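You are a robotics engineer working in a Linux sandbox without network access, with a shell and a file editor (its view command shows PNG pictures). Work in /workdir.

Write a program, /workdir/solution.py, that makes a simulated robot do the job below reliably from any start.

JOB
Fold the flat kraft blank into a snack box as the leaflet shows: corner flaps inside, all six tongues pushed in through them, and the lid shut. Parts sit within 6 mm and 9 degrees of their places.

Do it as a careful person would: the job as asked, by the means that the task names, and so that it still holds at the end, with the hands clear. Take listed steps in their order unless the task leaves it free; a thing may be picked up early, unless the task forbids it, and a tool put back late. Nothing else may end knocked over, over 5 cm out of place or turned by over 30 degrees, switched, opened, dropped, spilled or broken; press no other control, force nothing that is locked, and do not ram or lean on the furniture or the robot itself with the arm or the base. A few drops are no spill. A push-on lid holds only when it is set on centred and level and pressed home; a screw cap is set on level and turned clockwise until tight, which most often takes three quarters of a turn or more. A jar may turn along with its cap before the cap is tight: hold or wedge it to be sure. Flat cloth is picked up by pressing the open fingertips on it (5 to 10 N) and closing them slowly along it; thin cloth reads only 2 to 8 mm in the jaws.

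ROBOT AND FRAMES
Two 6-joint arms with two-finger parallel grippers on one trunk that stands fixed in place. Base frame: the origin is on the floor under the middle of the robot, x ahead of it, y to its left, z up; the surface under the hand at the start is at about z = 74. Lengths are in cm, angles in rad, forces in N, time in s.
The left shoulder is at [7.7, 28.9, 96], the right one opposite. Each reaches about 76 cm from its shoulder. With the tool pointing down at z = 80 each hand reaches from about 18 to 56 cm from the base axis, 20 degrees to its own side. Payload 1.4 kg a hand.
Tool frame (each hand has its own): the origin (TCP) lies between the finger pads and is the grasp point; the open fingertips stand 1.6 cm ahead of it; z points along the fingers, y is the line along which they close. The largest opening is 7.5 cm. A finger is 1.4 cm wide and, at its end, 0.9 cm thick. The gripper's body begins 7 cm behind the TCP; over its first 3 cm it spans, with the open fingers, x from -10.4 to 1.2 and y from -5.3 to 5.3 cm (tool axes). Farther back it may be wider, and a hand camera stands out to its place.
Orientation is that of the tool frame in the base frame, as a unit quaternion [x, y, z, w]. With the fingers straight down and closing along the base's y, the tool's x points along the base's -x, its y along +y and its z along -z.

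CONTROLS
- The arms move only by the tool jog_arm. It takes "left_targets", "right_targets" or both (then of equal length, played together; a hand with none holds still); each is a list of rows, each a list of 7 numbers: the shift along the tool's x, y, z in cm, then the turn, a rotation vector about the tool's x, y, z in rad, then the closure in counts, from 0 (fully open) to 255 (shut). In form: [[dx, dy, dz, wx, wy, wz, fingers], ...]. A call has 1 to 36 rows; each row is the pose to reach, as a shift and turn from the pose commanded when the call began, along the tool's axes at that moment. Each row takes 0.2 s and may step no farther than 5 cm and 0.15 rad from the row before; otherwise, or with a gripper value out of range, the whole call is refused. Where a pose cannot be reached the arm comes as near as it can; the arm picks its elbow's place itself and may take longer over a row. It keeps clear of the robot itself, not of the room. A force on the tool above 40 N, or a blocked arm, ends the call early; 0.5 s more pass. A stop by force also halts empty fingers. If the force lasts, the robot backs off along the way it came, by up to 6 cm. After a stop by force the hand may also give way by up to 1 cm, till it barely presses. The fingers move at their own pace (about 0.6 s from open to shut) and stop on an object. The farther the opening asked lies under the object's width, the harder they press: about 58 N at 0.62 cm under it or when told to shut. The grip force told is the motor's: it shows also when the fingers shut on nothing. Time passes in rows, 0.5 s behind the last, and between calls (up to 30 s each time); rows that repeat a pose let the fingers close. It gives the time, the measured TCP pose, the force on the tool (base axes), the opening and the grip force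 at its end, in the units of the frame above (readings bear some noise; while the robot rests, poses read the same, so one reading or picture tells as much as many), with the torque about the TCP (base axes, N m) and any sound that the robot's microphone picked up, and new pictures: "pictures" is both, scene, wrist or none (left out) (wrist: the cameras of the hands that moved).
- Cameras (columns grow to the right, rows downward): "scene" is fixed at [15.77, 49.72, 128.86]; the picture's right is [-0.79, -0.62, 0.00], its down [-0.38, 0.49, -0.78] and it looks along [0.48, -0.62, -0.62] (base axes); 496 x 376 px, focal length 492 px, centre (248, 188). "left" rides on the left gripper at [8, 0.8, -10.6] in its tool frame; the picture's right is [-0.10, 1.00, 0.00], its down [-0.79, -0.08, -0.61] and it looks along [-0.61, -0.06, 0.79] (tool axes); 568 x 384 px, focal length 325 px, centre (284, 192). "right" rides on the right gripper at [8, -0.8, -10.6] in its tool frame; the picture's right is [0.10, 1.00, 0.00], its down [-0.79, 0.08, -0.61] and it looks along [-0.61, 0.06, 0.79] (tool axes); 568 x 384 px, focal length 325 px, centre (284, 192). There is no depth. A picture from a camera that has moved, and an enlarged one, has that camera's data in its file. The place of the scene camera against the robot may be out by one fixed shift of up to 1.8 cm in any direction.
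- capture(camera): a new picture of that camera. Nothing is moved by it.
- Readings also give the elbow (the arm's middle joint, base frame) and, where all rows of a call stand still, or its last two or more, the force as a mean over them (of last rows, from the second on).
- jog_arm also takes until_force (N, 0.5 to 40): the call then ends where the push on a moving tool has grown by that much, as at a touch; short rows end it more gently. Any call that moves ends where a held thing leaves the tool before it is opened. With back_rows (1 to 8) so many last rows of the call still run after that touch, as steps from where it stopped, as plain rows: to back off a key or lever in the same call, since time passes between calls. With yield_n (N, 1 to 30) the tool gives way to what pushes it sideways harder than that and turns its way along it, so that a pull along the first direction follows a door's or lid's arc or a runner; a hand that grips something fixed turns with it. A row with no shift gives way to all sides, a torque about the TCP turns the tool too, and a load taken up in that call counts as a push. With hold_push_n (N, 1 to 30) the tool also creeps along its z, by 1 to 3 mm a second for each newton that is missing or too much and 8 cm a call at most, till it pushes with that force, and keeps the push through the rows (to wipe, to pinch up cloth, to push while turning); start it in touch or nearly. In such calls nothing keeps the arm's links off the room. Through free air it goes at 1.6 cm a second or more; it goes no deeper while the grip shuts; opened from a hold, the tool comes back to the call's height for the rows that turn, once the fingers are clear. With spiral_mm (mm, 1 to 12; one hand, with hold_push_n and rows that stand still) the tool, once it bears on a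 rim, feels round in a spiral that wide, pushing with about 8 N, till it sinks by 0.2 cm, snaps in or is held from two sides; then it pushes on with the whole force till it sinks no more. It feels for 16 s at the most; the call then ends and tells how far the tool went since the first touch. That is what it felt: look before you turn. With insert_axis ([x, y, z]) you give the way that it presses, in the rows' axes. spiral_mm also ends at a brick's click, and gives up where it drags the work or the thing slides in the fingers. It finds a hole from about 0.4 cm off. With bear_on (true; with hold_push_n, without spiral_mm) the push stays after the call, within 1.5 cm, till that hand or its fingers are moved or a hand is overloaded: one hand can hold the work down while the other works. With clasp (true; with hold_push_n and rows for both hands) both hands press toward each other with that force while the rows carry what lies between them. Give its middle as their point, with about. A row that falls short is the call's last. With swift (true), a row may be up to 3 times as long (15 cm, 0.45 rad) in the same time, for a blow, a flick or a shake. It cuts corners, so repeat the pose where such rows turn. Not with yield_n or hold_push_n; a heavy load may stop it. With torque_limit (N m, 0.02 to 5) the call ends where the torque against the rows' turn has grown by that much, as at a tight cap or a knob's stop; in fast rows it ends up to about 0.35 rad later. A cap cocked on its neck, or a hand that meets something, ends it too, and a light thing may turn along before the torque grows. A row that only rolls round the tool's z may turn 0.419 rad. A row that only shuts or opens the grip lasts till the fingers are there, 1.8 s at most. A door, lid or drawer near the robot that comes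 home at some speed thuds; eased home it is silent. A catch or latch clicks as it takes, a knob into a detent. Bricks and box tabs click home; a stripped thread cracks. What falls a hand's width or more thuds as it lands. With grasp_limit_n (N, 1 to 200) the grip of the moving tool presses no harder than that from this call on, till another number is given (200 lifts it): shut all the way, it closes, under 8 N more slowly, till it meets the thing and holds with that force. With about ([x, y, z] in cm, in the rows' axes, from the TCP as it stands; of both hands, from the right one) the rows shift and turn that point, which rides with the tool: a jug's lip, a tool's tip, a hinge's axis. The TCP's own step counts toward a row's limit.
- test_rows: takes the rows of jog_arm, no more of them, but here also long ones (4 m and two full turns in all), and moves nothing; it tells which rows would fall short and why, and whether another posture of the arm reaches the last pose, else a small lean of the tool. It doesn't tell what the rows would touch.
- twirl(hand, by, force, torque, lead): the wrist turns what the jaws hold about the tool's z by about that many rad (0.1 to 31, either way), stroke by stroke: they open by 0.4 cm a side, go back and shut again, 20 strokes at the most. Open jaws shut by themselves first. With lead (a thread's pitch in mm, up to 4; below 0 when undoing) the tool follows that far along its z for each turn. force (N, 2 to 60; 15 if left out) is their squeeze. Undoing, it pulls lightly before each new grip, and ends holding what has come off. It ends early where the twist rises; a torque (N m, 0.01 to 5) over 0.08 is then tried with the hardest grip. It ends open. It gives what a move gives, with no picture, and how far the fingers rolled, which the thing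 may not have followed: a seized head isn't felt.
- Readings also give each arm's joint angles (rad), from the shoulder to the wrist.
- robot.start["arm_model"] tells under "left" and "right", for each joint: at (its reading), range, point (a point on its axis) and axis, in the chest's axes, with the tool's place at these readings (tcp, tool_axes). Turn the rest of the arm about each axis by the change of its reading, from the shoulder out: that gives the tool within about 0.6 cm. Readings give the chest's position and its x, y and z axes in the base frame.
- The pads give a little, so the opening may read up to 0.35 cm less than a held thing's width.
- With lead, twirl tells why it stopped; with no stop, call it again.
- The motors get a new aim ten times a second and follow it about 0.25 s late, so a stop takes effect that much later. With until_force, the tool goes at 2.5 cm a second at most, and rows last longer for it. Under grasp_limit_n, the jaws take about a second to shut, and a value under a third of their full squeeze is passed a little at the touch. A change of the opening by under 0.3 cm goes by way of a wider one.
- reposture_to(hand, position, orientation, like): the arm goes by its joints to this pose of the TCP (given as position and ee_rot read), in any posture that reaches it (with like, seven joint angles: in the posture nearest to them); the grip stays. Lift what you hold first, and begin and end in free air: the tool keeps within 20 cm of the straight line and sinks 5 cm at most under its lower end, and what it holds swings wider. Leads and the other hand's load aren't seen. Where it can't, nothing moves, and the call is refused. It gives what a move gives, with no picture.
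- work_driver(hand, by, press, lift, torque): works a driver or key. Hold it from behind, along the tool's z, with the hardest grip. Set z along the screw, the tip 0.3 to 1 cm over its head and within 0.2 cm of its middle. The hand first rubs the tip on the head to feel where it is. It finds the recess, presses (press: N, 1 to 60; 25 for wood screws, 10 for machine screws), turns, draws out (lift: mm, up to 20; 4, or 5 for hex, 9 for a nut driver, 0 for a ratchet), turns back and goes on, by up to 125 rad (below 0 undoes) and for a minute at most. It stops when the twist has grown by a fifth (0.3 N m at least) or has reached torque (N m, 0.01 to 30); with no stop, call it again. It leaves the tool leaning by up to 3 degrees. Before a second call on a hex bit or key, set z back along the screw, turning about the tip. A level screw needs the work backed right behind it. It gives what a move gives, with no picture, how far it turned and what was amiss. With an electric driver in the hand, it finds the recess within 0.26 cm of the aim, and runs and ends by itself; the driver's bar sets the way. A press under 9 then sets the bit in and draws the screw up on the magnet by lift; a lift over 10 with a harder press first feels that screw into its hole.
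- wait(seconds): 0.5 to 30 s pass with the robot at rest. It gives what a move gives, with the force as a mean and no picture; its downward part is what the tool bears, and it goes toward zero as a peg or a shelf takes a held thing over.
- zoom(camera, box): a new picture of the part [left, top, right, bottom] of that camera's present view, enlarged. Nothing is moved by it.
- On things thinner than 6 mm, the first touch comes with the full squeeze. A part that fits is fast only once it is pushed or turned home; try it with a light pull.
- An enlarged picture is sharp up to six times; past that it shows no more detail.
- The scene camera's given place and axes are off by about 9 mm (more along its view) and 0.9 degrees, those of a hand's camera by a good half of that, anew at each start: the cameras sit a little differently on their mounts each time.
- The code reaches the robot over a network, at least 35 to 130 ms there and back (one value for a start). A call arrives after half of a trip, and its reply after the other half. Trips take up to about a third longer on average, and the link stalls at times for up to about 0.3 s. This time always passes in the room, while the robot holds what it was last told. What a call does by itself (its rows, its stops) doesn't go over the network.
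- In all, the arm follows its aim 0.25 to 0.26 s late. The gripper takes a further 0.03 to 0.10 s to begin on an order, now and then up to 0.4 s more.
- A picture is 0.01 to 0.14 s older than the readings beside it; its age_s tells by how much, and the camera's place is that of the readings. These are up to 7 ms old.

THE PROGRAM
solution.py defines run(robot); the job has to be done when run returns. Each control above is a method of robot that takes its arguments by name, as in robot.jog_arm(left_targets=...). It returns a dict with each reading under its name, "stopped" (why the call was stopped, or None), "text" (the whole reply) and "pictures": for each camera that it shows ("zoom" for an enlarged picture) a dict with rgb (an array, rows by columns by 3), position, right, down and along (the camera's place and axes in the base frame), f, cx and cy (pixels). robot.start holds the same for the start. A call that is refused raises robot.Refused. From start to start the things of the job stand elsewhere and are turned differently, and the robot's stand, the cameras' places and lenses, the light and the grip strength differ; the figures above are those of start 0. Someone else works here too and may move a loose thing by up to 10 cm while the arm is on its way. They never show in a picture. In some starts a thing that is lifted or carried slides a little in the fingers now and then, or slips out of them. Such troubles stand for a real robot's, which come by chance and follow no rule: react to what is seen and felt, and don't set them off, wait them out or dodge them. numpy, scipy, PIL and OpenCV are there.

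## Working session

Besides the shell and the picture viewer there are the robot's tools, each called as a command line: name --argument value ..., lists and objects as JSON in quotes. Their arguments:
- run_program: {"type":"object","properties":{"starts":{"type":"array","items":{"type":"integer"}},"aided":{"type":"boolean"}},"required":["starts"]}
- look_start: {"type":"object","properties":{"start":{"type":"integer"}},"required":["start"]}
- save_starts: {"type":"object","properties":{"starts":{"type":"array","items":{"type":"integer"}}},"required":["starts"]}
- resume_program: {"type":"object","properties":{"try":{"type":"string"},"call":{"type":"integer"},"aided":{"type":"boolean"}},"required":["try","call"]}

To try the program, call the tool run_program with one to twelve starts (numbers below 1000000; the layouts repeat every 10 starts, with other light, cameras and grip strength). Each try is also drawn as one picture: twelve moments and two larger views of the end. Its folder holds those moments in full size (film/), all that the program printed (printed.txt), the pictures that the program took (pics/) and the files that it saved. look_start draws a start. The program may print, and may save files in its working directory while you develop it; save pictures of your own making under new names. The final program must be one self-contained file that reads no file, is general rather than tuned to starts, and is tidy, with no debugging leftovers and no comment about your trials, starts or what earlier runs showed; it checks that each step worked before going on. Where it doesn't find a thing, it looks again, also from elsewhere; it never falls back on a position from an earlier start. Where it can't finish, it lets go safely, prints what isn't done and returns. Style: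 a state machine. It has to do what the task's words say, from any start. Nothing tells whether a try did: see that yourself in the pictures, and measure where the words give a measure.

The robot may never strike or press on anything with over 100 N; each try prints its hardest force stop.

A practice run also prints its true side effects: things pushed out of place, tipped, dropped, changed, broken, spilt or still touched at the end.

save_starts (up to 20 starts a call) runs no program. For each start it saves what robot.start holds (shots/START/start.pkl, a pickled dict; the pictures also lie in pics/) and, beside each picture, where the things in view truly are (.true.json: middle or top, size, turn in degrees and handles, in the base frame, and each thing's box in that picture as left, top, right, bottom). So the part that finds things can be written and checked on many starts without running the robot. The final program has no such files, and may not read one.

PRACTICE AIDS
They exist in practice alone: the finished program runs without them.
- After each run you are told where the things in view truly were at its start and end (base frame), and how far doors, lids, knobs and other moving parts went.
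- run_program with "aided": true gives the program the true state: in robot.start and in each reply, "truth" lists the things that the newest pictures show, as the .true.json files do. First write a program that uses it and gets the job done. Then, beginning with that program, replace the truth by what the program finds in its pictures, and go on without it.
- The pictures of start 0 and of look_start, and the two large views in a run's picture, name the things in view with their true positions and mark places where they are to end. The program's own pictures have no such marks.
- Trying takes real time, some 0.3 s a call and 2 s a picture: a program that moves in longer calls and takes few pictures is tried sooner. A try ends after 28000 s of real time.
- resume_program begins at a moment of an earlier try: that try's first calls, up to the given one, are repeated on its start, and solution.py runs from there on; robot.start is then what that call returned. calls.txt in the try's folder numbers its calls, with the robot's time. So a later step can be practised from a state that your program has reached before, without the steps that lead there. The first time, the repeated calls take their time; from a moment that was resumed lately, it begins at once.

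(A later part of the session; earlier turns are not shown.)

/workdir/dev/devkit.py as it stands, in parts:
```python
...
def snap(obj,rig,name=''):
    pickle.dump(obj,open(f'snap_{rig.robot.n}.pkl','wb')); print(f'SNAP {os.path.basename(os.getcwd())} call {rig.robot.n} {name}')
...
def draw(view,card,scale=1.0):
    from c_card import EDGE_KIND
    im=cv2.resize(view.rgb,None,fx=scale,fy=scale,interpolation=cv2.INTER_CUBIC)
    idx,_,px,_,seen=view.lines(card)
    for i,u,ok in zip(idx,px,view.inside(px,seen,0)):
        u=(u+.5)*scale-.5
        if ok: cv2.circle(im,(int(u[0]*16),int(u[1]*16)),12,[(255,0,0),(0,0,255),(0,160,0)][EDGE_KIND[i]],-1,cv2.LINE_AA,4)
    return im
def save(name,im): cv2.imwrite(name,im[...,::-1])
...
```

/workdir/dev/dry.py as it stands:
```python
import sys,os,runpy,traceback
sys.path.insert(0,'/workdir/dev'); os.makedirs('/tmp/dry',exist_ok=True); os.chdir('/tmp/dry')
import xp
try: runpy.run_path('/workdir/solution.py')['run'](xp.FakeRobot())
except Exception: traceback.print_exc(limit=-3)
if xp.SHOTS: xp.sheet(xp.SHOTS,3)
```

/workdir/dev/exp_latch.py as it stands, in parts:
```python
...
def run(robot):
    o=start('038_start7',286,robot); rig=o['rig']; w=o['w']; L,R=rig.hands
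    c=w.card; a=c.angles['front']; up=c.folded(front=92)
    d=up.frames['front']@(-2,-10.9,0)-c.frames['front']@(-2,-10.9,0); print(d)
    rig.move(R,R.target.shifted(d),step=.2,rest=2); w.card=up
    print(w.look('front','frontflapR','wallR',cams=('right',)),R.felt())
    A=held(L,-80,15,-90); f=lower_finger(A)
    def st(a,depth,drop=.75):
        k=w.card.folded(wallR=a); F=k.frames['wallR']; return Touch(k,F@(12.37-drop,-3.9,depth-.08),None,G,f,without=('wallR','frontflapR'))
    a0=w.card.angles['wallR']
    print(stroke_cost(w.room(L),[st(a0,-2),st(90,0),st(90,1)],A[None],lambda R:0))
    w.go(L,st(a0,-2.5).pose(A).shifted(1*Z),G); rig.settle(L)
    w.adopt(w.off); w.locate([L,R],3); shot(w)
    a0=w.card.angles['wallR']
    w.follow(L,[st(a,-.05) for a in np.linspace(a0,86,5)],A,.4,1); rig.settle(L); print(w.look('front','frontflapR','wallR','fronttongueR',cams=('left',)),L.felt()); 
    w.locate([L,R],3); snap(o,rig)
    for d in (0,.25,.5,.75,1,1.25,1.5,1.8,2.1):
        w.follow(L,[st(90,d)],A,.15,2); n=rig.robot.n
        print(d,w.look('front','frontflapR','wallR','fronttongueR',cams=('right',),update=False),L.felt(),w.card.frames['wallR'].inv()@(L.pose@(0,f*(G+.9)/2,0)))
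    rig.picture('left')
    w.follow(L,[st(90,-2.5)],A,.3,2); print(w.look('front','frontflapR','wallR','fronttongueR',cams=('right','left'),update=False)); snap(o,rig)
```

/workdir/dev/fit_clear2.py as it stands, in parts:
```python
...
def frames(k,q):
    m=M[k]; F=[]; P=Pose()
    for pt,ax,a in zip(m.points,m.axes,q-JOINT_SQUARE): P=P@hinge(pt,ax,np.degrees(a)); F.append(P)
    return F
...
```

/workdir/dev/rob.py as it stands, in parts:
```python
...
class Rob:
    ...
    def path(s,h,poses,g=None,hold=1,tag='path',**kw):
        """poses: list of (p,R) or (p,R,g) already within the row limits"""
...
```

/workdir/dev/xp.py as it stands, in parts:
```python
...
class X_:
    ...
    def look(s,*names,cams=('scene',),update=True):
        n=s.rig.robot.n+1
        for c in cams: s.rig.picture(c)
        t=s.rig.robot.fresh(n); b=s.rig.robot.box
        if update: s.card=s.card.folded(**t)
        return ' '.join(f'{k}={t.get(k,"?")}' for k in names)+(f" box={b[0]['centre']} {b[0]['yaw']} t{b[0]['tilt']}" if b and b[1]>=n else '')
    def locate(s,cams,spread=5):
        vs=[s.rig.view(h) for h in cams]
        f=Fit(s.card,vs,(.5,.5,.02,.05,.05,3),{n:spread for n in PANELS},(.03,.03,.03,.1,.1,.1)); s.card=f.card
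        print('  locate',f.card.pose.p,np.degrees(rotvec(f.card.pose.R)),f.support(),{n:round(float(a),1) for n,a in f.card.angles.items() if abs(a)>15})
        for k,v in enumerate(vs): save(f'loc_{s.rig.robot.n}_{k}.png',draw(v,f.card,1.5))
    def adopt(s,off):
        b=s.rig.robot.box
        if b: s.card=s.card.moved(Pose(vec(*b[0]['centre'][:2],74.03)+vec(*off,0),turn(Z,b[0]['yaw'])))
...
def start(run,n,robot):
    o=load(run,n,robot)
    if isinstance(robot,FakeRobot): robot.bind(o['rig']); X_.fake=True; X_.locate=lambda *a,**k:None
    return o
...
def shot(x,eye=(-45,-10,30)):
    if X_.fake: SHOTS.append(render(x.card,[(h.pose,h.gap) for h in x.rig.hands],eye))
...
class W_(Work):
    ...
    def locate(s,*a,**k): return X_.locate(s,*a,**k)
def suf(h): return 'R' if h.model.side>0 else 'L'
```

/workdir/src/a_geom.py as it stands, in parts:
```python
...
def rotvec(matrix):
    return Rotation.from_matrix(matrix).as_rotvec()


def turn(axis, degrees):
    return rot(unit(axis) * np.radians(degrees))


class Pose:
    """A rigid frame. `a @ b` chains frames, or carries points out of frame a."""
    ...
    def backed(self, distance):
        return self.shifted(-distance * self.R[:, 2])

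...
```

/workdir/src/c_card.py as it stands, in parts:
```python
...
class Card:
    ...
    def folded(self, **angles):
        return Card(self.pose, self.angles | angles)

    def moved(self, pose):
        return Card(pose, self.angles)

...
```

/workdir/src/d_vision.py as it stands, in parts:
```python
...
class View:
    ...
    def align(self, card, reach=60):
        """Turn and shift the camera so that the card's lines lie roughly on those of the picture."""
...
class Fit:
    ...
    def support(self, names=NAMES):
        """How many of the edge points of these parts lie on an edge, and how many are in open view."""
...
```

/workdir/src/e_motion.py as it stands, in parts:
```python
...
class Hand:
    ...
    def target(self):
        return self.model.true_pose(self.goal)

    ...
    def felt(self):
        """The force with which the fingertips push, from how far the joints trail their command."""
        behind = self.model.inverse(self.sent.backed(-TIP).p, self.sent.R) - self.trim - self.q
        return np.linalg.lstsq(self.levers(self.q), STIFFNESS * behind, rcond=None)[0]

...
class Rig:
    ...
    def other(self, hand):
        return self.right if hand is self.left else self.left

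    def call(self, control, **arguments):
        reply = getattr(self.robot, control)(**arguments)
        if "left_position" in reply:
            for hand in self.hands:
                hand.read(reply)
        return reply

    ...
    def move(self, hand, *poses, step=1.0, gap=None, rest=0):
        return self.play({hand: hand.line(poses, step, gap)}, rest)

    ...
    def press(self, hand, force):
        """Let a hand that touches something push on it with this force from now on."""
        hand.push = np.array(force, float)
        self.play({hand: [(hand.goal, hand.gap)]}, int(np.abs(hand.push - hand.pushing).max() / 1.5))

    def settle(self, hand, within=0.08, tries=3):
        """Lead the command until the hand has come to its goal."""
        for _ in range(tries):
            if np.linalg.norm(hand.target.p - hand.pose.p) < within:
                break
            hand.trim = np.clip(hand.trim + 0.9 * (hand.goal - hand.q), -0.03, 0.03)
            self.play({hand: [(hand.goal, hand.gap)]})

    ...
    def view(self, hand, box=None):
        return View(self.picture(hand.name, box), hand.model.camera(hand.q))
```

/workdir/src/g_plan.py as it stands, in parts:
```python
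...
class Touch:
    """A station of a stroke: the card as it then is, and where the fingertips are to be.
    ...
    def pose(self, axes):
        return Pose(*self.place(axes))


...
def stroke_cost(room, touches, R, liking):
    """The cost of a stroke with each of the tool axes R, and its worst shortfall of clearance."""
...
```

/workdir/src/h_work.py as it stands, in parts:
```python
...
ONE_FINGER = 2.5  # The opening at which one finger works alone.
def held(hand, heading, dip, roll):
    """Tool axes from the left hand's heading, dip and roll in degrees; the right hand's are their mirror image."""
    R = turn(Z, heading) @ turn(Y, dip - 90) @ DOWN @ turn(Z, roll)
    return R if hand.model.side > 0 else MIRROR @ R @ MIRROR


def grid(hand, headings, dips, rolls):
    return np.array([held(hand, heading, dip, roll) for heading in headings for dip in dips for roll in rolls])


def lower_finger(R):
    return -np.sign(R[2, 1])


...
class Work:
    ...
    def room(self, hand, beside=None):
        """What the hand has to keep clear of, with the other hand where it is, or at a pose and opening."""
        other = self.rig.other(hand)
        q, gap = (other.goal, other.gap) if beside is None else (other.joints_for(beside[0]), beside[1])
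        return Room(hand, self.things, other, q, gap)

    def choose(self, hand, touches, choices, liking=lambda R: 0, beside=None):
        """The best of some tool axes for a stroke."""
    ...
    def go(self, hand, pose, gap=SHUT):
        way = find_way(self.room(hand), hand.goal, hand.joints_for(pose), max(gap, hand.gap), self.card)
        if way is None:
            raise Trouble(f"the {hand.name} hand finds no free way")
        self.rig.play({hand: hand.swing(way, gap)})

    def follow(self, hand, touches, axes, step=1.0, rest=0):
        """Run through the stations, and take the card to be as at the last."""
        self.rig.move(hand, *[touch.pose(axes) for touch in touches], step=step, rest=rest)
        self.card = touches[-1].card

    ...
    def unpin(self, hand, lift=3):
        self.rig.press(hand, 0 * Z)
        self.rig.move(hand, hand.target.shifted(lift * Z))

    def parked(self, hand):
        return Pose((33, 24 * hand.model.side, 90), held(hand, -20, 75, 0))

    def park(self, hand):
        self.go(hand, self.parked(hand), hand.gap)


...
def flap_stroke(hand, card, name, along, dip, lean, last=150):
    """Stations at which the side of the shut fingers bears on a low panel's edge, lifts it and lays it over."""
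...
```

View /tmp/v.png

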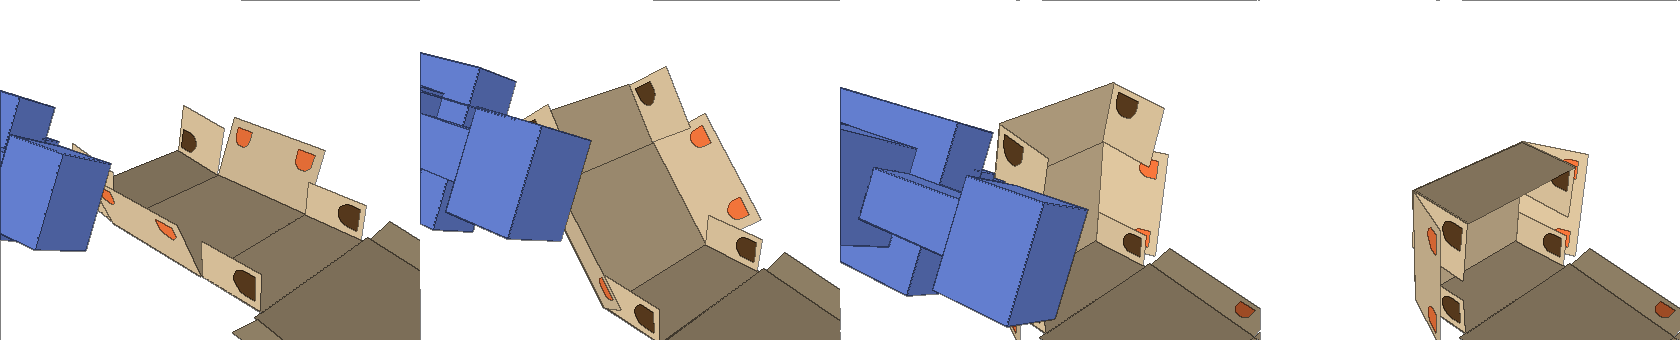

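```bash
cd /workdir; cat > dev/ops.py <<'E'
from xp import *
from h_work import carry,glide,on_panel,pinch_axes,slip_under,flap_stroke,leaning,sweep
I3=np.eye(3); G=ONE_FINGER
PINS=lambda o:grid(o,range(-90,1,15),(45,55,65,75),range(-120,121,30))
def sight(w,h,free={}):
    """the card as this hand sees it"""
    if X_.fake: return w.card
    v=w.rig.view(h); p0=v.pose; v.align(w.card,40); v.prior=v.pose
    f=Fit(w.card,[v],(0,)*6,free,(.5,.5,.5,2,2,2),(10,7,5,3,3,2)); E=v.pose@p0.inv()
    print('  sight',f.support(),E@h.pose.p-h.pose.p,np.degrees(rotvec(E.R)),{n:round(f.card.angles[n],1) for n in free}); save(f'err_{w.rig.robot.n}.png',draw(v,f.card,1.5))
    return f.card.moved(E.inv()@f.card.pose)
def fold(w,h,n,along,pinat,last,rest,flatten=None,hold=4,unpin=True):
    rig=w.rig; o=rig.other(h); s=h.model.side; c=w.card; flat=c.folded(**{flatten:0}) if flatten else c
    best=None; room=w.room(h,(w.parked(o),0))
    for dip in (50,60,70,80):
        for lean in (30,45):
            st=flap_stroke(h,flat,n,along,dip,lean,last); cost,worst=stroke_cost(room,st[0]+st[2][::2],I3[None],lambda R:0); cost=cost[0]-.01*lean-.005*dip
            if best is None or cost<best[0]: best=cost,worst,dip,lean,st
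    print('fold',n,best[:4]); beside,lift,over=best[4]
    pin=Touch(flat,c.pose@(*pinat,0.03),Z)
    B=w.choose(o,[pin,Touch(over[-1].card,pin.point,Z)],PINS(o),beside=(over[-1].pose(I3),0))
    w.park(h); w.pin(o,pin,B); w.go(h,beside[0].pose(I3)); w.follow(h,beside[1:2],I3,rest=1)
    if flatten: rig.press(h,-1*Z)
    w.follow(h,beside[2:],I3,.5,1); h.push=0*Z
    w.follow(h,lift,I3,.4); w.follow(h,over[:4],I3,.7)
    w.follow(h,over[4:],I3,1,1); rig.settle(h); print('over',w.look(n,update=False),h.felt()); shot(w); rig.call('wait',seconds=hold)
    w.follow(h,[t for t in over[::-1] if t.card.angles[n]>rest-20],I3); w.card=c.folded(**{n:rest}); rig.move(h,h.target.backed(3))
    if unpin: w.unpin(o)
    print('rest',w.look(n,cams=('scene',h.name)))
def relook(w):
    L,R=w.rig.hands; p=w.card.pose.p
    for h in (L,R): w.park(h)
    for h in (L,R): w.go(h,Pose(p+(2,12*h.model.side,13),held(h,-45,70,0)))
    w.look(); w.adopt(w.off); w.locate([L,R],3)
def poke_stroke(h,c,t,head,dips,last=152):
    s=h.model.side; wall=PARTS[t][0]; (x,y)=PARTS[t][1]; a0=c.angles[wall]; f=lower_finger(held(h,-90,20,-90))
    def st(a,d,drop=.62,side=0):
        k=c.folded(**{wall:a}); dip=np.interp(a,(90,last),dips); R=turn(Z,np.degrees(rotvec(c.pose.R)[2])-90)@held(h,head,dip,-90)
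        rho=np.radians(dip-(a-90))
        return Touch(k,k.frames[wall]@(x-s*(drop+max(d,0)*np.tan(rho)*(rho<0)),y+side,d),None,G,f,ride=R,without=(wall,'frontflap'+suf(h)))
    return st,a0
def poke(w,h,t,head=-85,dips=(25,43)):
    rig=w.rig; wall=PARTS[t][0]; N=(wall,t,'frontflap'+suf(h)); keep=w.card
    st,a0=poke_stroke(h,w.card,t,head,dips)
    print('poke',t,stroke_cost(w.room(h),[st(a0,-1.5),st(120,.6),st(152,1.2)],I3[None],lambda R:0))
    w.go(h,st(a0,-1.8).pose(I3),G); rig.settle(h); c=sight(w,h,{wall:4}); st,a0=poke_stroke(h,c,t,head,dips)
    def rep(tag,k):
        print('  ',tag,w.look(*N,cams=(h.name,),update=False),k.card.frames[wall].inv()@(h.pose@(0,k.finger*(G+.9)/2,0)))
    w.follow(h,[st(a0,-.5)],I3,.4,1); rig.settle(h)
    for a,d in ((100,.3),(120,.7),(140,1.0),(152,1.3),(152,2.5)):
        b=w.card.angles[wall]; k=st(a,d)
        if d>2: rig.move(h,h.target.backed(-1.2),step=.3,rest=2)
        else: w.follow(h,[st(m,d) for m in np.linspace(b,a,4)[1:]],I3,.4,1)
        rep(a,k)
    shot(w)
    w.follow(h,[st(a,1) for a in (150,135,120,105,90)],I3,.7,1); rep('back',st(90,1))
    w.follow(h,[st(a,0) for a in (85,70,55)]+[st(55,-1.5)],I3,.5,1); rep('out',st(55,-1.5)); w.card=keep; w.look(cams=(h.name,))
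E
cat > solution.py <<'E'
import sys
sys.path.insert(0,'/workdir/dev')
from ops import *
def run(robot):
    o=start('033_start7',227,robot); rig=o['rig']; w=o['w']; L,R=rig.hands
    relook(w)
    for h in (L,R): fold(w,h,'backflap'+suf(h),0,(-h.model.side*1,7.8),150,88,'back')
    relook(w); snap(o,rig)
    fold(w,L,'wallR',0,(-2,0),150,88,unpin=False); snap(o,rig)
    poke(w,L,'fronttongueR'); poke(w,L,'backtongueR'); w.unpin(R); relook(w); snap(o,rig)
E
python3 dev/dry.py | tail -40
```

```text
fold backflapR (np.float64(-0.9865000039339066), array([-0.46]), 80, 45)
   choose right (-45, 75, -30) -0.3 -0.9
over backflapR=? [-0.09  0.17  0.21]
rest backflapR=?
fold backflapL (np.float64(-0.9395515766714992), array([-0.63]), 60, 45)
   choose left (-15, 75, 0) -0.3 -0.9
over backflapL=? [-0.1  -0.17  0.21]
rest backflapL=?
SNAP dry call 277 
fold wallR (np.float64(-1.1), array([-1.18]), 70, 45)
   choose right (-45, 75, -30) -0.3 -0.9
over wallR=? [-0.13  0.15  0.17]
rest wallR=?
SNAP dry call 294 
poke fronttongueR (array([3.47]), array([1.05]))
   100 wallR=? fronttongueR=? frontflapR=? [11.99 -4.01  0.35]
   120 wallR=? fronttongueR=? frontflapR=? [11.71 -3.88  0.78]
   140 wallR=? fronttongueR=? frontflapR=? [11.82 -3.82  1.18]
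   152 wallR=? fronttongueR=? frontflapR=? [12.12 -3.81  1.49]
   152 wallR=? fronttongueR=? frontflapR=? [12.59 -4.04  2.62]
   back wallR=? fronttongueR=? frontflapR=? [11.59 -3.8   0.92]
   out wallR=? fronttongueR=? frontflapR=? [11.7  -3.88 -1.61]
poke backtongueR (array([2.94]), array([0.89]))
   100 wallR=? backtongueR=? frontflapR=? [11.95  3.77  0.36]
   120 wallR=? backtongueR=? frontflapR=? [11.92  3.81  0.71]
   140 wallR=? backtongueR=? frontflapR=? [11.83  3.96  1.15]
   152 wallR=? backtongueR=? frontflapR=? [12.12  3.97  1.47]
   152 wallR=? backtongueR=? frontflapR=? [12.61  3.74  2.59]
   back wallR=? backtongueR=? frontflapR=? [11.57  4.03  0.91]
   out wallR=? backtongueR=? frontflapR=? [11.71  3.91 -1.59]
SNAP dry call 339 
```

View /tmp/v.png

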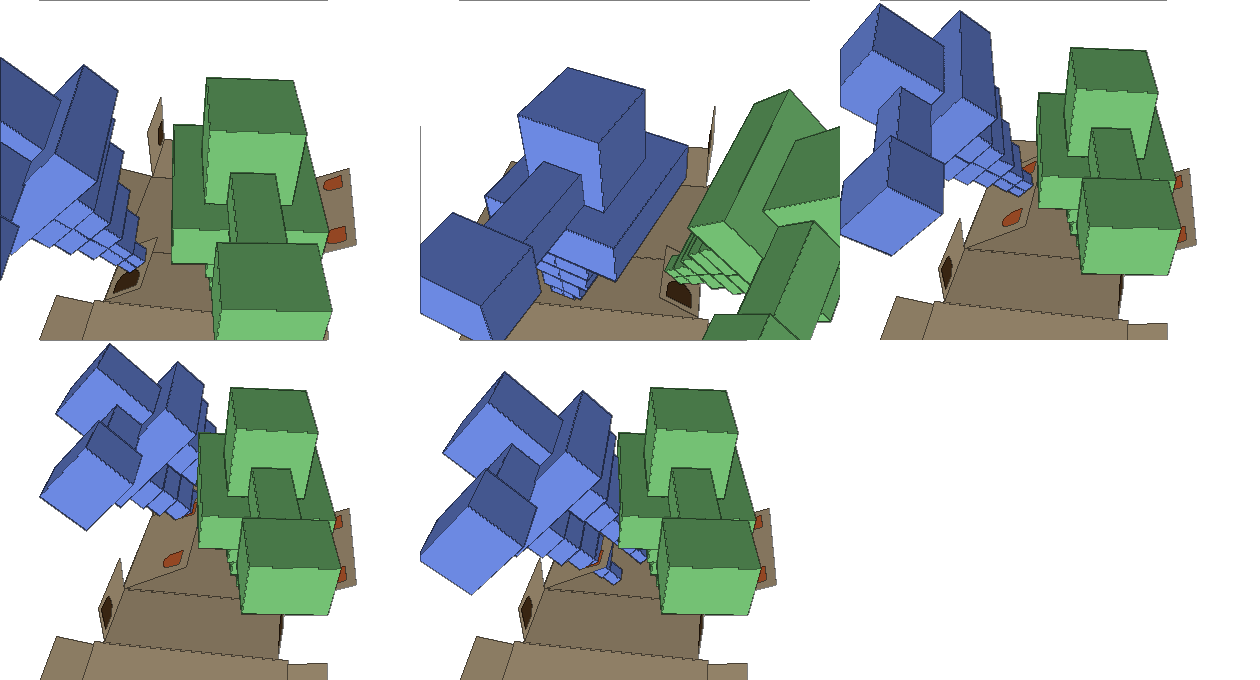

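```bash
cd /workdir; ls; ls src dev runs | head -120; wc -l src/*.py dev/*.py; cat solution.py
```

```text
dev
pics
runs
shots
solution.py
src
start0
dev:
__pycache__
an_cal.py
an_err.py
an_tip.py
clear_data.pkl
clear_samples.pkl
clearlib.py
des.py
devkit.py
dry.py
exp_flap.py
exp_hook.py
exp_latch.py
exp_place.py
exp_side.py
fit0.py
fit_clear.py
fit_clear2.py
gen_clear.py
kin.py
model.py
mont.py
ops.py
rob.py
top.py
viz.py
xp.py

runs:
002_start1
003_start0
004_start0
005_start2
006_start2
007_start2
007_start7
008_start0
008_start7
008_start9
009_start7
010_start7
011_start7
012_start7
013_start7
014_start7
015_start7
016_start7
017_start7
018_start7
019_start7
020_start7
021_start7
022_start7
023_start7
024_start2
025_start7
026_start7
027_start7
028_start7
029_start7
030_start7
031_start7
032_start7
033_start7
034_start7
035_start7
036_start7
037_start7
038_start7
039_start7
040_start7
041_start7

src:
__pycache__
a_geom.py
b_arm.py
c_card.py
d_vision.py
e_motion.py
f_calib.py
g_plan.py
h_work.py
    81 src/a_geom.py
   104 src/b_arm.py
   136 src/c_card.py
   152 src/d_vision.py
   162 src/e_motion.py
    70 src/f_calib.py
   251 src/g_plan.py
   135 src/h_work.py
    19 dev/an_cal.py
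    39 dev/an_err.py
    36 dev/an_tip.py
    21 dev/clearlib.py
    18 dev/des.py
    51 dev/devkit.py
     6 dev/dry.py
    43 dev/exp_flap.py
    51 dev/exp_hook.py
    28 dev/exp_latch.py
    49 dev/exp_place.py
    41 dev/exp_side.py
    78 dev/fit0.py
    26 dev/fit_clear.py
    30 dev/fit_clear2.py
    31 dev/gen_clear.py
    35 dev/kin.py
    82 dev/model.py
    14 dev/mont.py
    57 dev/ops.py
    79 dev/rob.py
    16 dev/top.py
    38 dev/viz.py
    86 dev/xp.py
  2065 total
import sys
sys.path.insert(0,'/workdir/dev')
from ops import *
def run(robot):
    o=start('033_start7',227,robot); rig=o['rig']; w=o['w']; L,R=rig.hands
    relook(w)
    for h in (L,R): fold(w,h,'backflap'+suf(h),0,(-h.model.side*1,7.8),150,88,'back')
    relook(w); snap(o,rig)
    fold(w,L,'wallR',0,(-2,0),150,88,unpin=False); snap(o,rig)
    poke(w,L,'fronttongueR'); poke(w,L,'backtongueR'); w.unpin(R); relook(w); snap(o,rig)
```

```bash
cd /workdir; cat src/a_geom.py src/b_arm.py src/c_card.py
```

```text
import cv2
import numpy as np
from scipy.ndimage import gaussian_filter1d, maximum_filter1d
from scipy.sparse.csgraph import dijkstra
from scipy.spatial.transform import Rotation

# ---------------------------------------------------------------- geometry

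X, Y, Z = np.eye(3)
TABLE = 74.0


def vec(*parts):
    return np.array(parts, float)


def unit(v):
    v = np.asarray(v, float)
    return v / np.linalg.norm(v)


def skew(v):
    return np.array([[0, -v[2], v[1]], [v[2], 0, -v[0]], [-v[1], v[0], 0.0]])


def rot(v):
    """The rotation matrix of a rotation vector."""
    angle = np.linalg.norm(v)
    if angle < 1e-12:
        return np.eye(3)
    k = skew(np.asarray(v) / angle)
    return np.eye(3) + np.sin(angle) * k + (1 - np.cos(angle)) * k @ k


def rotvec(matrix):
    return Rotation.from_matrix(matrix).as_rotvec()


def turn(axis, degrees):
    return rot(unit(axis) * np.radians(degrees))


class Pose:
    """A rigid frame. `a @ b` chains frames, or carries points out of frame a."""

    def __init__(self, p=(0, 0, 0), R=np.eye(3)):
        self.p, self.R = np.array(p, float), np.array(R, float)

    def __matmul__(self, other):
        if isinstance(other, Pose):
            return Pose(self.p + self.R @ other.p, self.R @ other.R)
        return np.asarray(other, float) @ self.R.T + self.p

    def inv(self):
        return Pose(-self.R.T @ self.p, self.R.T)

    def shifted(self, by):
        return Pose(self.p + by, self.R)

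    def backed(self, distance):
        return self.shifted(-distance * self.R[:, 2])

    def toward(self, other, share):
        return Pose(self.p + share * (other.p - self.p), self.R @ rot(share * rotvec(self.R.T @ other.R)))

    def gap(self, other):
        return np.linalg.norm(other.p - self.p), np.linalg.norm(rotvec(self.R.T @ other.R))


def hinge(point, axis, degrees):
    R = turn(axis, degrees)
    return Pose(point - R @ point, R)


def aim(z, x=None, y=None):
    """Tool axes with the fingers along z, and x or y as near as can be to the one given."""
    z = unit(z)
    if x is None:
        x = np.cross(y, z)
    x = unit(x - z * np.dot(x, z))
    return np.c_[x, np.cross(z, x), z]
from a_geom import *  # DEV

# ---------------------------------------------------------------- arm model

TIP = 1.6  # Hand poses in this program are those of the fingertips, this far ahead of the TCP.
JOINT_LOW = vec(-2.583, -1.536, 0.035, -1.536, 0.035, -2.059)
JOINT_HIGH = vec(3.019, 2.059, 3.054, 1.536, 3.107, 2.059)
JOINT_SQUARE = vec(0, 0, np.pi / 2, np.pi / 2, np.pi / 2, 0)
UPPER_ARM, FOREARM, FOREARM_RISE, WRIST_DROP = 26.4, 24.5, 6.0, 7.4
WRIST_IN_HAND = vec(-4.4, 0, -16.625 - TIP)
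LINK_MASS = vec(0, 1.47, 0.98, 0.47, 0.4, 0.6)
DOWN = np.diag([-1.0, 1, -1])

# What is calibrated: joint zeros, shift and turn of the arm's foot, sag per N m, shift and turn of the camera.
ZEROS, FOOT, SAG, MOUNT = slice(0, 6), slice(6, 12), slice(12, 16), slice(16, 22)
CAL_MEAN = np.r_[np.zeros(12), np.radians([0.05, 0.05, 0.5, 0.3]), np.zeros(6)]
CAL_SPREAD = np.r_[np.radians([1.5, 1.5, 1.5, 3, 3, 3]), 1, 1, 0.7, np.radians([0.6, 0.8, 0.5]),
                   np.radians([0.1, 0.15, 0.3, 0.3]), 0.4, 0.4, 0.7, np.radians([0.7, 0.7, 0.7])]


class ArmModel:
    """Kinematics of one arm, both as its motors read and, after calibration, as it truly is."""

    def __init__(self, side):
        self.side = side
        y = 30.0 * side
        self.points = np.array([[6, y, 91.9], [8, y, 96], [8, y, 122.4],
                                [32.5, y, 128.4], [36.45, y, 121], [32.5, y, 117.5]])
        self.axes = np.array([-side * Z, Y, Y, Y, side * X, side * Z])
        self.square = Pose((28.1, y, 104.375 - TIP), DOWN)
        self.cal = CAL_MEAN.copy()
        self.mount = Pose()

    def forward(self, q):
        """The hand's pose, and each joint's point and axis."""
        R, t, points, axes = np.eye(3), np.zeros(3), [], []
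        for point, axis, angle in zip(self.points, self.axes, q - JOINT_SQUARE):
            points.append(R @ point + t)
            axes.append(R @ axis)
            step = rot(axis * angle)
            R, t = R @ step, t + R @ (point - step @ point)
        return Pose(t, R) @ self.square, np.array(points), np.array(axes)

    def inverse(self, p, R):
        """Joint angles for hand places p and axes R, one or many. They are NaN beyond the arm's length."""
        wrist = p + R @ WRIST_IN_HAND - vec(6, 30 * self.side, 96)
        swing = np.arctan2(wrist[..., 1], wrist[..., 0])
        c, s = np.cos(swing)[..., None], np.sin(swing)[..., None]
        ahead, aside, above = c * R[..., 0, :] + s * R[..., 1, :], c * R[..., 1, :] - s * R[..., 0, :], R[..., 2, :]
        pitch, yaw = np.arctan2(-ahead[..., 2], -above[..., 2]), np.arcsin(np.clip(aside[..., 2], -1, 1))
        lead = np.cos(pitch)[..., None] * ahead - np.sin(pitch)[..., None] * above
        out = np.hypot(wrist[..., 0], wrist[..., 1]) - 2 + WRIST_DROP * np.sin(pitch)
        up = wrist[..., 2] + WRIST_DROP * np.cos(pitch)
        fore, span = np.hypot(FOREARM, FOREARM_RISE), np.hypot(out, up)
        with np.errstate(invalid="ignore"):
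            elbow = np.arccos((UPPER_ARM ** 2 + fore ** 2 - span ** 2) / (2 * UPPER_ARM * fore))
            shoulder = np.arctan2(out, up) - np.arcsin(fore * np.sin(elbow) / span)
        bend = np.pi / 2 - elbow + np.arctan2(FOREARM_RISE, FOREARM)
        roll = np.arctan2(-lead[..., 1], -lead[..., 0])
        return JOINT_SQUARE + np.stack([-self.side * swing, shoulder, bend, pitch - shoulder - bend,
                                        self.side * yaw, self.side * roll], -1)

    def load(self, q):
        """Gravity's torque on joints 2 to 5."""
        pose, points, axes = self.forward(q)
        centres = np.array([points[0], (points[1] + points[2]) / 2, (points[2] + points[3]) / 2,
                            points[4], points[5], pose @ (-4, 0, -10.6)])
        return np.array([-0.0981 * np.cross(LINK_MASS[j:] @ (centres[j:] - points[j]), Z) @ axes[j]
                         for j in range(1, 5)])

    def slack(self, q):
        return self.cal[ZEROS] + np.r_[0, self.cal[SAG] * (self.load(q) - vec(10.5, 4.8, 0, 0)), 0]

    def foot(self):
        R = rot(self.cal[FOOT][3:])
        return Pose(self.points[0] - R @ self.points[0] + self.cal[FOOT][:3], R)

    def true_pose(self, q):
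        return self.foot() @ self.forward(q + self.slack(q))[0]

    def joints_for(self, pose, margin=0.03):
        """The motor angles that truly bring the hand to a pose, or None."""
        pose = self.foot().inv() @ pose
        q = self.inverse(pose.p, pose.R)
        if np.isnan(q).any():
            return None
        q = q - self.slack(q - self.cal[ZEROS])
        return q if np.all(q > JOINT_LOW + margin) and np.all(q < JOINT_HIGH - margin) else None

    def camera_in_hand(self):
        return Pose(self.mount.p + self.cal[MOUNT][:3], rot(self.cal[MOUNT][3:]) @ self.mount.R)

    def camera(self, q):
        return self.true_pose(q) @ self.camera_in_hand()

    def camera_slopes(self, q):
        """How the camera shifts and turns, in base axes, with each calibrated number."""
        hand, points, axes = self.forward(q + self.slack(q))
        eye = hand @ self.camera_in_hand().p
        joints = np.r_[np.cross(axes, eye - points).T, axes.T]
        none = np.zeros((3, 3))
        foot = np.block([[np.eye(3), -skew(eye - self.points[0])], [none, np.eye(3)]])
        sag = joints[:, 1:5] * (self.load(q) - vec(10.5, 4.8, 0, 0))
        return np.c_[joints, foot, sag, np.block([[hand.R, none], [none, hand.R]])]
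from b_arm import *  # DEV

# ---------------------------------------------------------------- the card

# The blank's plan, in cm: the origin is the middle of the floor, x runs to the right wall, y to the lid.
# Each part has its parent, a point of its crease, the way it lies from there and its rectangle.
PARTS = {
    "floor": (None, (0, 0), (0, 0), (-6.9, 6.9, -5.7, 5.7)),
    "front": ("floor", (0, -5.7), (0, -1), (-6.77, 6.77, -12.0, -5.7)),
    "back": ("floor", (0, 5.7), (0, 1), (-6.77, 6.77, 5.7, 12.1)),
    "lid": ("back", (0, 12.1), (0, 1), (-7.53, 7.53, 12.1, 23.9)),
    "lip": ("lid", (0, 23.9), (0, 1), (-7.38, 7.38, 23.9, 26.8)),
}
SIDES = {"L": -1, "R": 1}
HOLES, TONGUES = {}, {}


def d_shape(middle, way, width, length):
    """The outline of a hole or tongue, from the middle of its straight side."""
    middle, way, radius = vec(*middle), vec(*way), width / 2
    across = vec(way[1], -way[0]) * radius
    arc = [middle + way * (length - radius + radius * np.sin(a)) + across * np.cos(a)
           for a in np.linspace(0, np.pi, 9)]
    return np.array([middle + across] + arc + [middle - across])


def add_side(n, s):
    for name, parent, near, far, low, high in (
            ("wall", "floor", 6.9, 13.2, -5.7, 5.7), ("frontflap", "front", 6.77, 12.27, -11.9, -5.85),
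            ("backflap", "back", 6.77, 10.17, 5.85, 11.9), ("skirt", "lid", 7.53, 10.43, 12.4, 23.88),
            ("lidflap", "lip", 7.38, 11.0, 24.02, 26.77)):
        PARTS[name + n] = (parent, (s * near, (low + high) / 2), (s, 0), (*sorted((s * near, s * far)), low, high))
    for name, parent, x, y, width, length in (
            ("fronttongue", "wall", 12.37, -3.9, 1.84, 1.71), ("backtongue", "wall", 12.37, 3.9, 1.84, 1.71),
            ("lidtongue", "skirt", 9.86, 21.72, 1.46, 1.35)):
        PARTS[name + n] = (parent + n, (s * x, y), (-s, 0), None)
        TONGUES[name + n] = d_shape((s * x, y), (-s, 0), width, length)
    HOLES["frontflap" + n] = d_shape((s * 8.57, -11.39), (0, 1), 2.1, 2.04)
    HOLES["backflap" + n] = d_shape((s * 8.57, 11.39), (0, -1), 2.1, 2.04)
    HOLES["lidflap" + n] = d_shape((s * 9.54, 26.37), (0, -1), 1.7, 1.65)


for side_name, side_sign in SIDES.items():
    add_side(side_name, side_sign)
NAMES = list(PARTS)
PANELS = [name for name in NAMES if PARTS[name][3]]
AS_CUT = dict.fromkeys(NAMES, 0.0) | dict.fromkeys(("front", "wallL", "wallR", "skirtL", "skirtR", "lip"), 12.0)


def creases_to(name):
    return [name] + creases_to(PARTS[name][0]) if PARTS[name][0] else []


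MOVED_BY = np.array([[crease in creases_to(name) for crease in NAMES] for name in NAMES], float)


class Card:
    """The card's state: the pose of its floor and the angle of every crease, in degrees."""

    def __init__(self, pose, angles):
        self.pose, self.angles = pose, dict(angles)
        self.frames, self.creases = {"floor": pose}, {"floor": (pose.p, np.zeros(3))}
        for name in NAMES[1:]:
            parent, point, way, _ = PARTS[name]
            point, axis, frame = vec(*point, 0), vec(way[1], -way[0], 0), self.frames[parent]
            self.frames[name] = frame @ hinge(point, axis, angles[name])
            self.creases[name] = (frame @ point, frame.R @ axis)

    def folded(self, **angles):
        return Card(self.pose, self.angles | angles)

    def moved(self, pose):
        return Card(pose, self.angles)

    def corners(self, name):
        x0, x1, y0, y1 = PARTS[name][3]
        return self.frames[name] @ [(x0, y0, 0), (x1, y0, 0), (x1, y1, 0), (x0, y1, 0)]

    def hides(self, eye, points, margin=0.12):
        """Which points lie behind a panel, seen from the eye."""
        hidden = np.zeros(len(points), bool)
        for name in PANELS:
            x0, x1, y0, y1 = PARTS[name][3]
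            back = self.frames[name].inv()
            start, ends = back @ eye, back @ points
            crossing = (start[2] * ends[:, 2] < 0) & (np.abs(ends[:, 2]) > 0.06)
            share = start[2] / np.where(crossing, start[2] - ends[:, 2], 1)
            x, y = (start[:2] + (ends[:, :2] - start[:2]) * share[:, None]).T
            hidden |= crossing & (x > x0 - margin) & (x < x1 + margin) & (y > y0 - margin) & (y < y1 + margin)
        return hidden

    def edge_points(self):
        """Points along all edges and creases, and the direction of the line at each."""
        R = np.array([self.frames[name].R for name in NAMES])[EDGE_PART]
        p = np.array([self.frames[name].p for name in NAMES])[EDGE_PART]
        return np.einsum("nij,nj->ni", R, EDGE_POINT) + p, np.einsum("nij,nj->ni", R, EDGE_WAY)


RIM, CREASE, SLIT = range(3)


def trace_edges():
    rows = []

    def line(name, a, b, kind, trim=0.0):
        a, b = vec(*a, 0), vec(*b, 0)
        length = np.linalg.norm(b - a) - 2 * trim
        count = max(1, round(length / 0.35))
        rows.extend((NAMES.index(name), kind, *(a + unit(b - a) * (trim + (k + 0.5) * length / count)), *unit(b - a))
                    for k in range(count))

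    def on_crease(name, middle, axis):
        _, point, way, _ = PARTS[name]
        return way[axis] != 0 and abs(middle[axis] - point[axis]) < 0.01

    for name in PANELS:
        x0, x1, y0, y1 = PARTS[name][3]
        ring = [(x0, y0), (x1, y0), (x1, y1), (x0, y1), (x0, y0)]
        for a, b in zip(ring, ring[1:]):
            middle, axis = (vec(*a) + b) / 2, int(a[1] == b[1])
            if on_crease(name, middle, axis):
                line(name, a, b, CREASE, 0.12)
            elif not any(PARTS[child][0] == name and on_crease(child, middle, axis) for child in PANELS):
                line(name, a, b, RIM, 0.12)
    for name, outline in HOLES.items():
        for a, b in zip(outline, np.roll(outline, 1, 0)):
            line(name, a, b, RIM)
    for name, outline in TONGUES.items():
        for a, b in zip(outline, outline[1:]):
            line(name, a, b, SLIT)
            line(PARTS[name][0], b, a, SLIT)
    rows = np.array(rows)
    return rows[:, 0].astype(int), rows[:, 1].astype(int), rows[:, 2:5], rows[:, 5:8]


EDGE_PART, EDGE_KIND, EDGE_POINT, EDGE_WAY = trace_edges()
```

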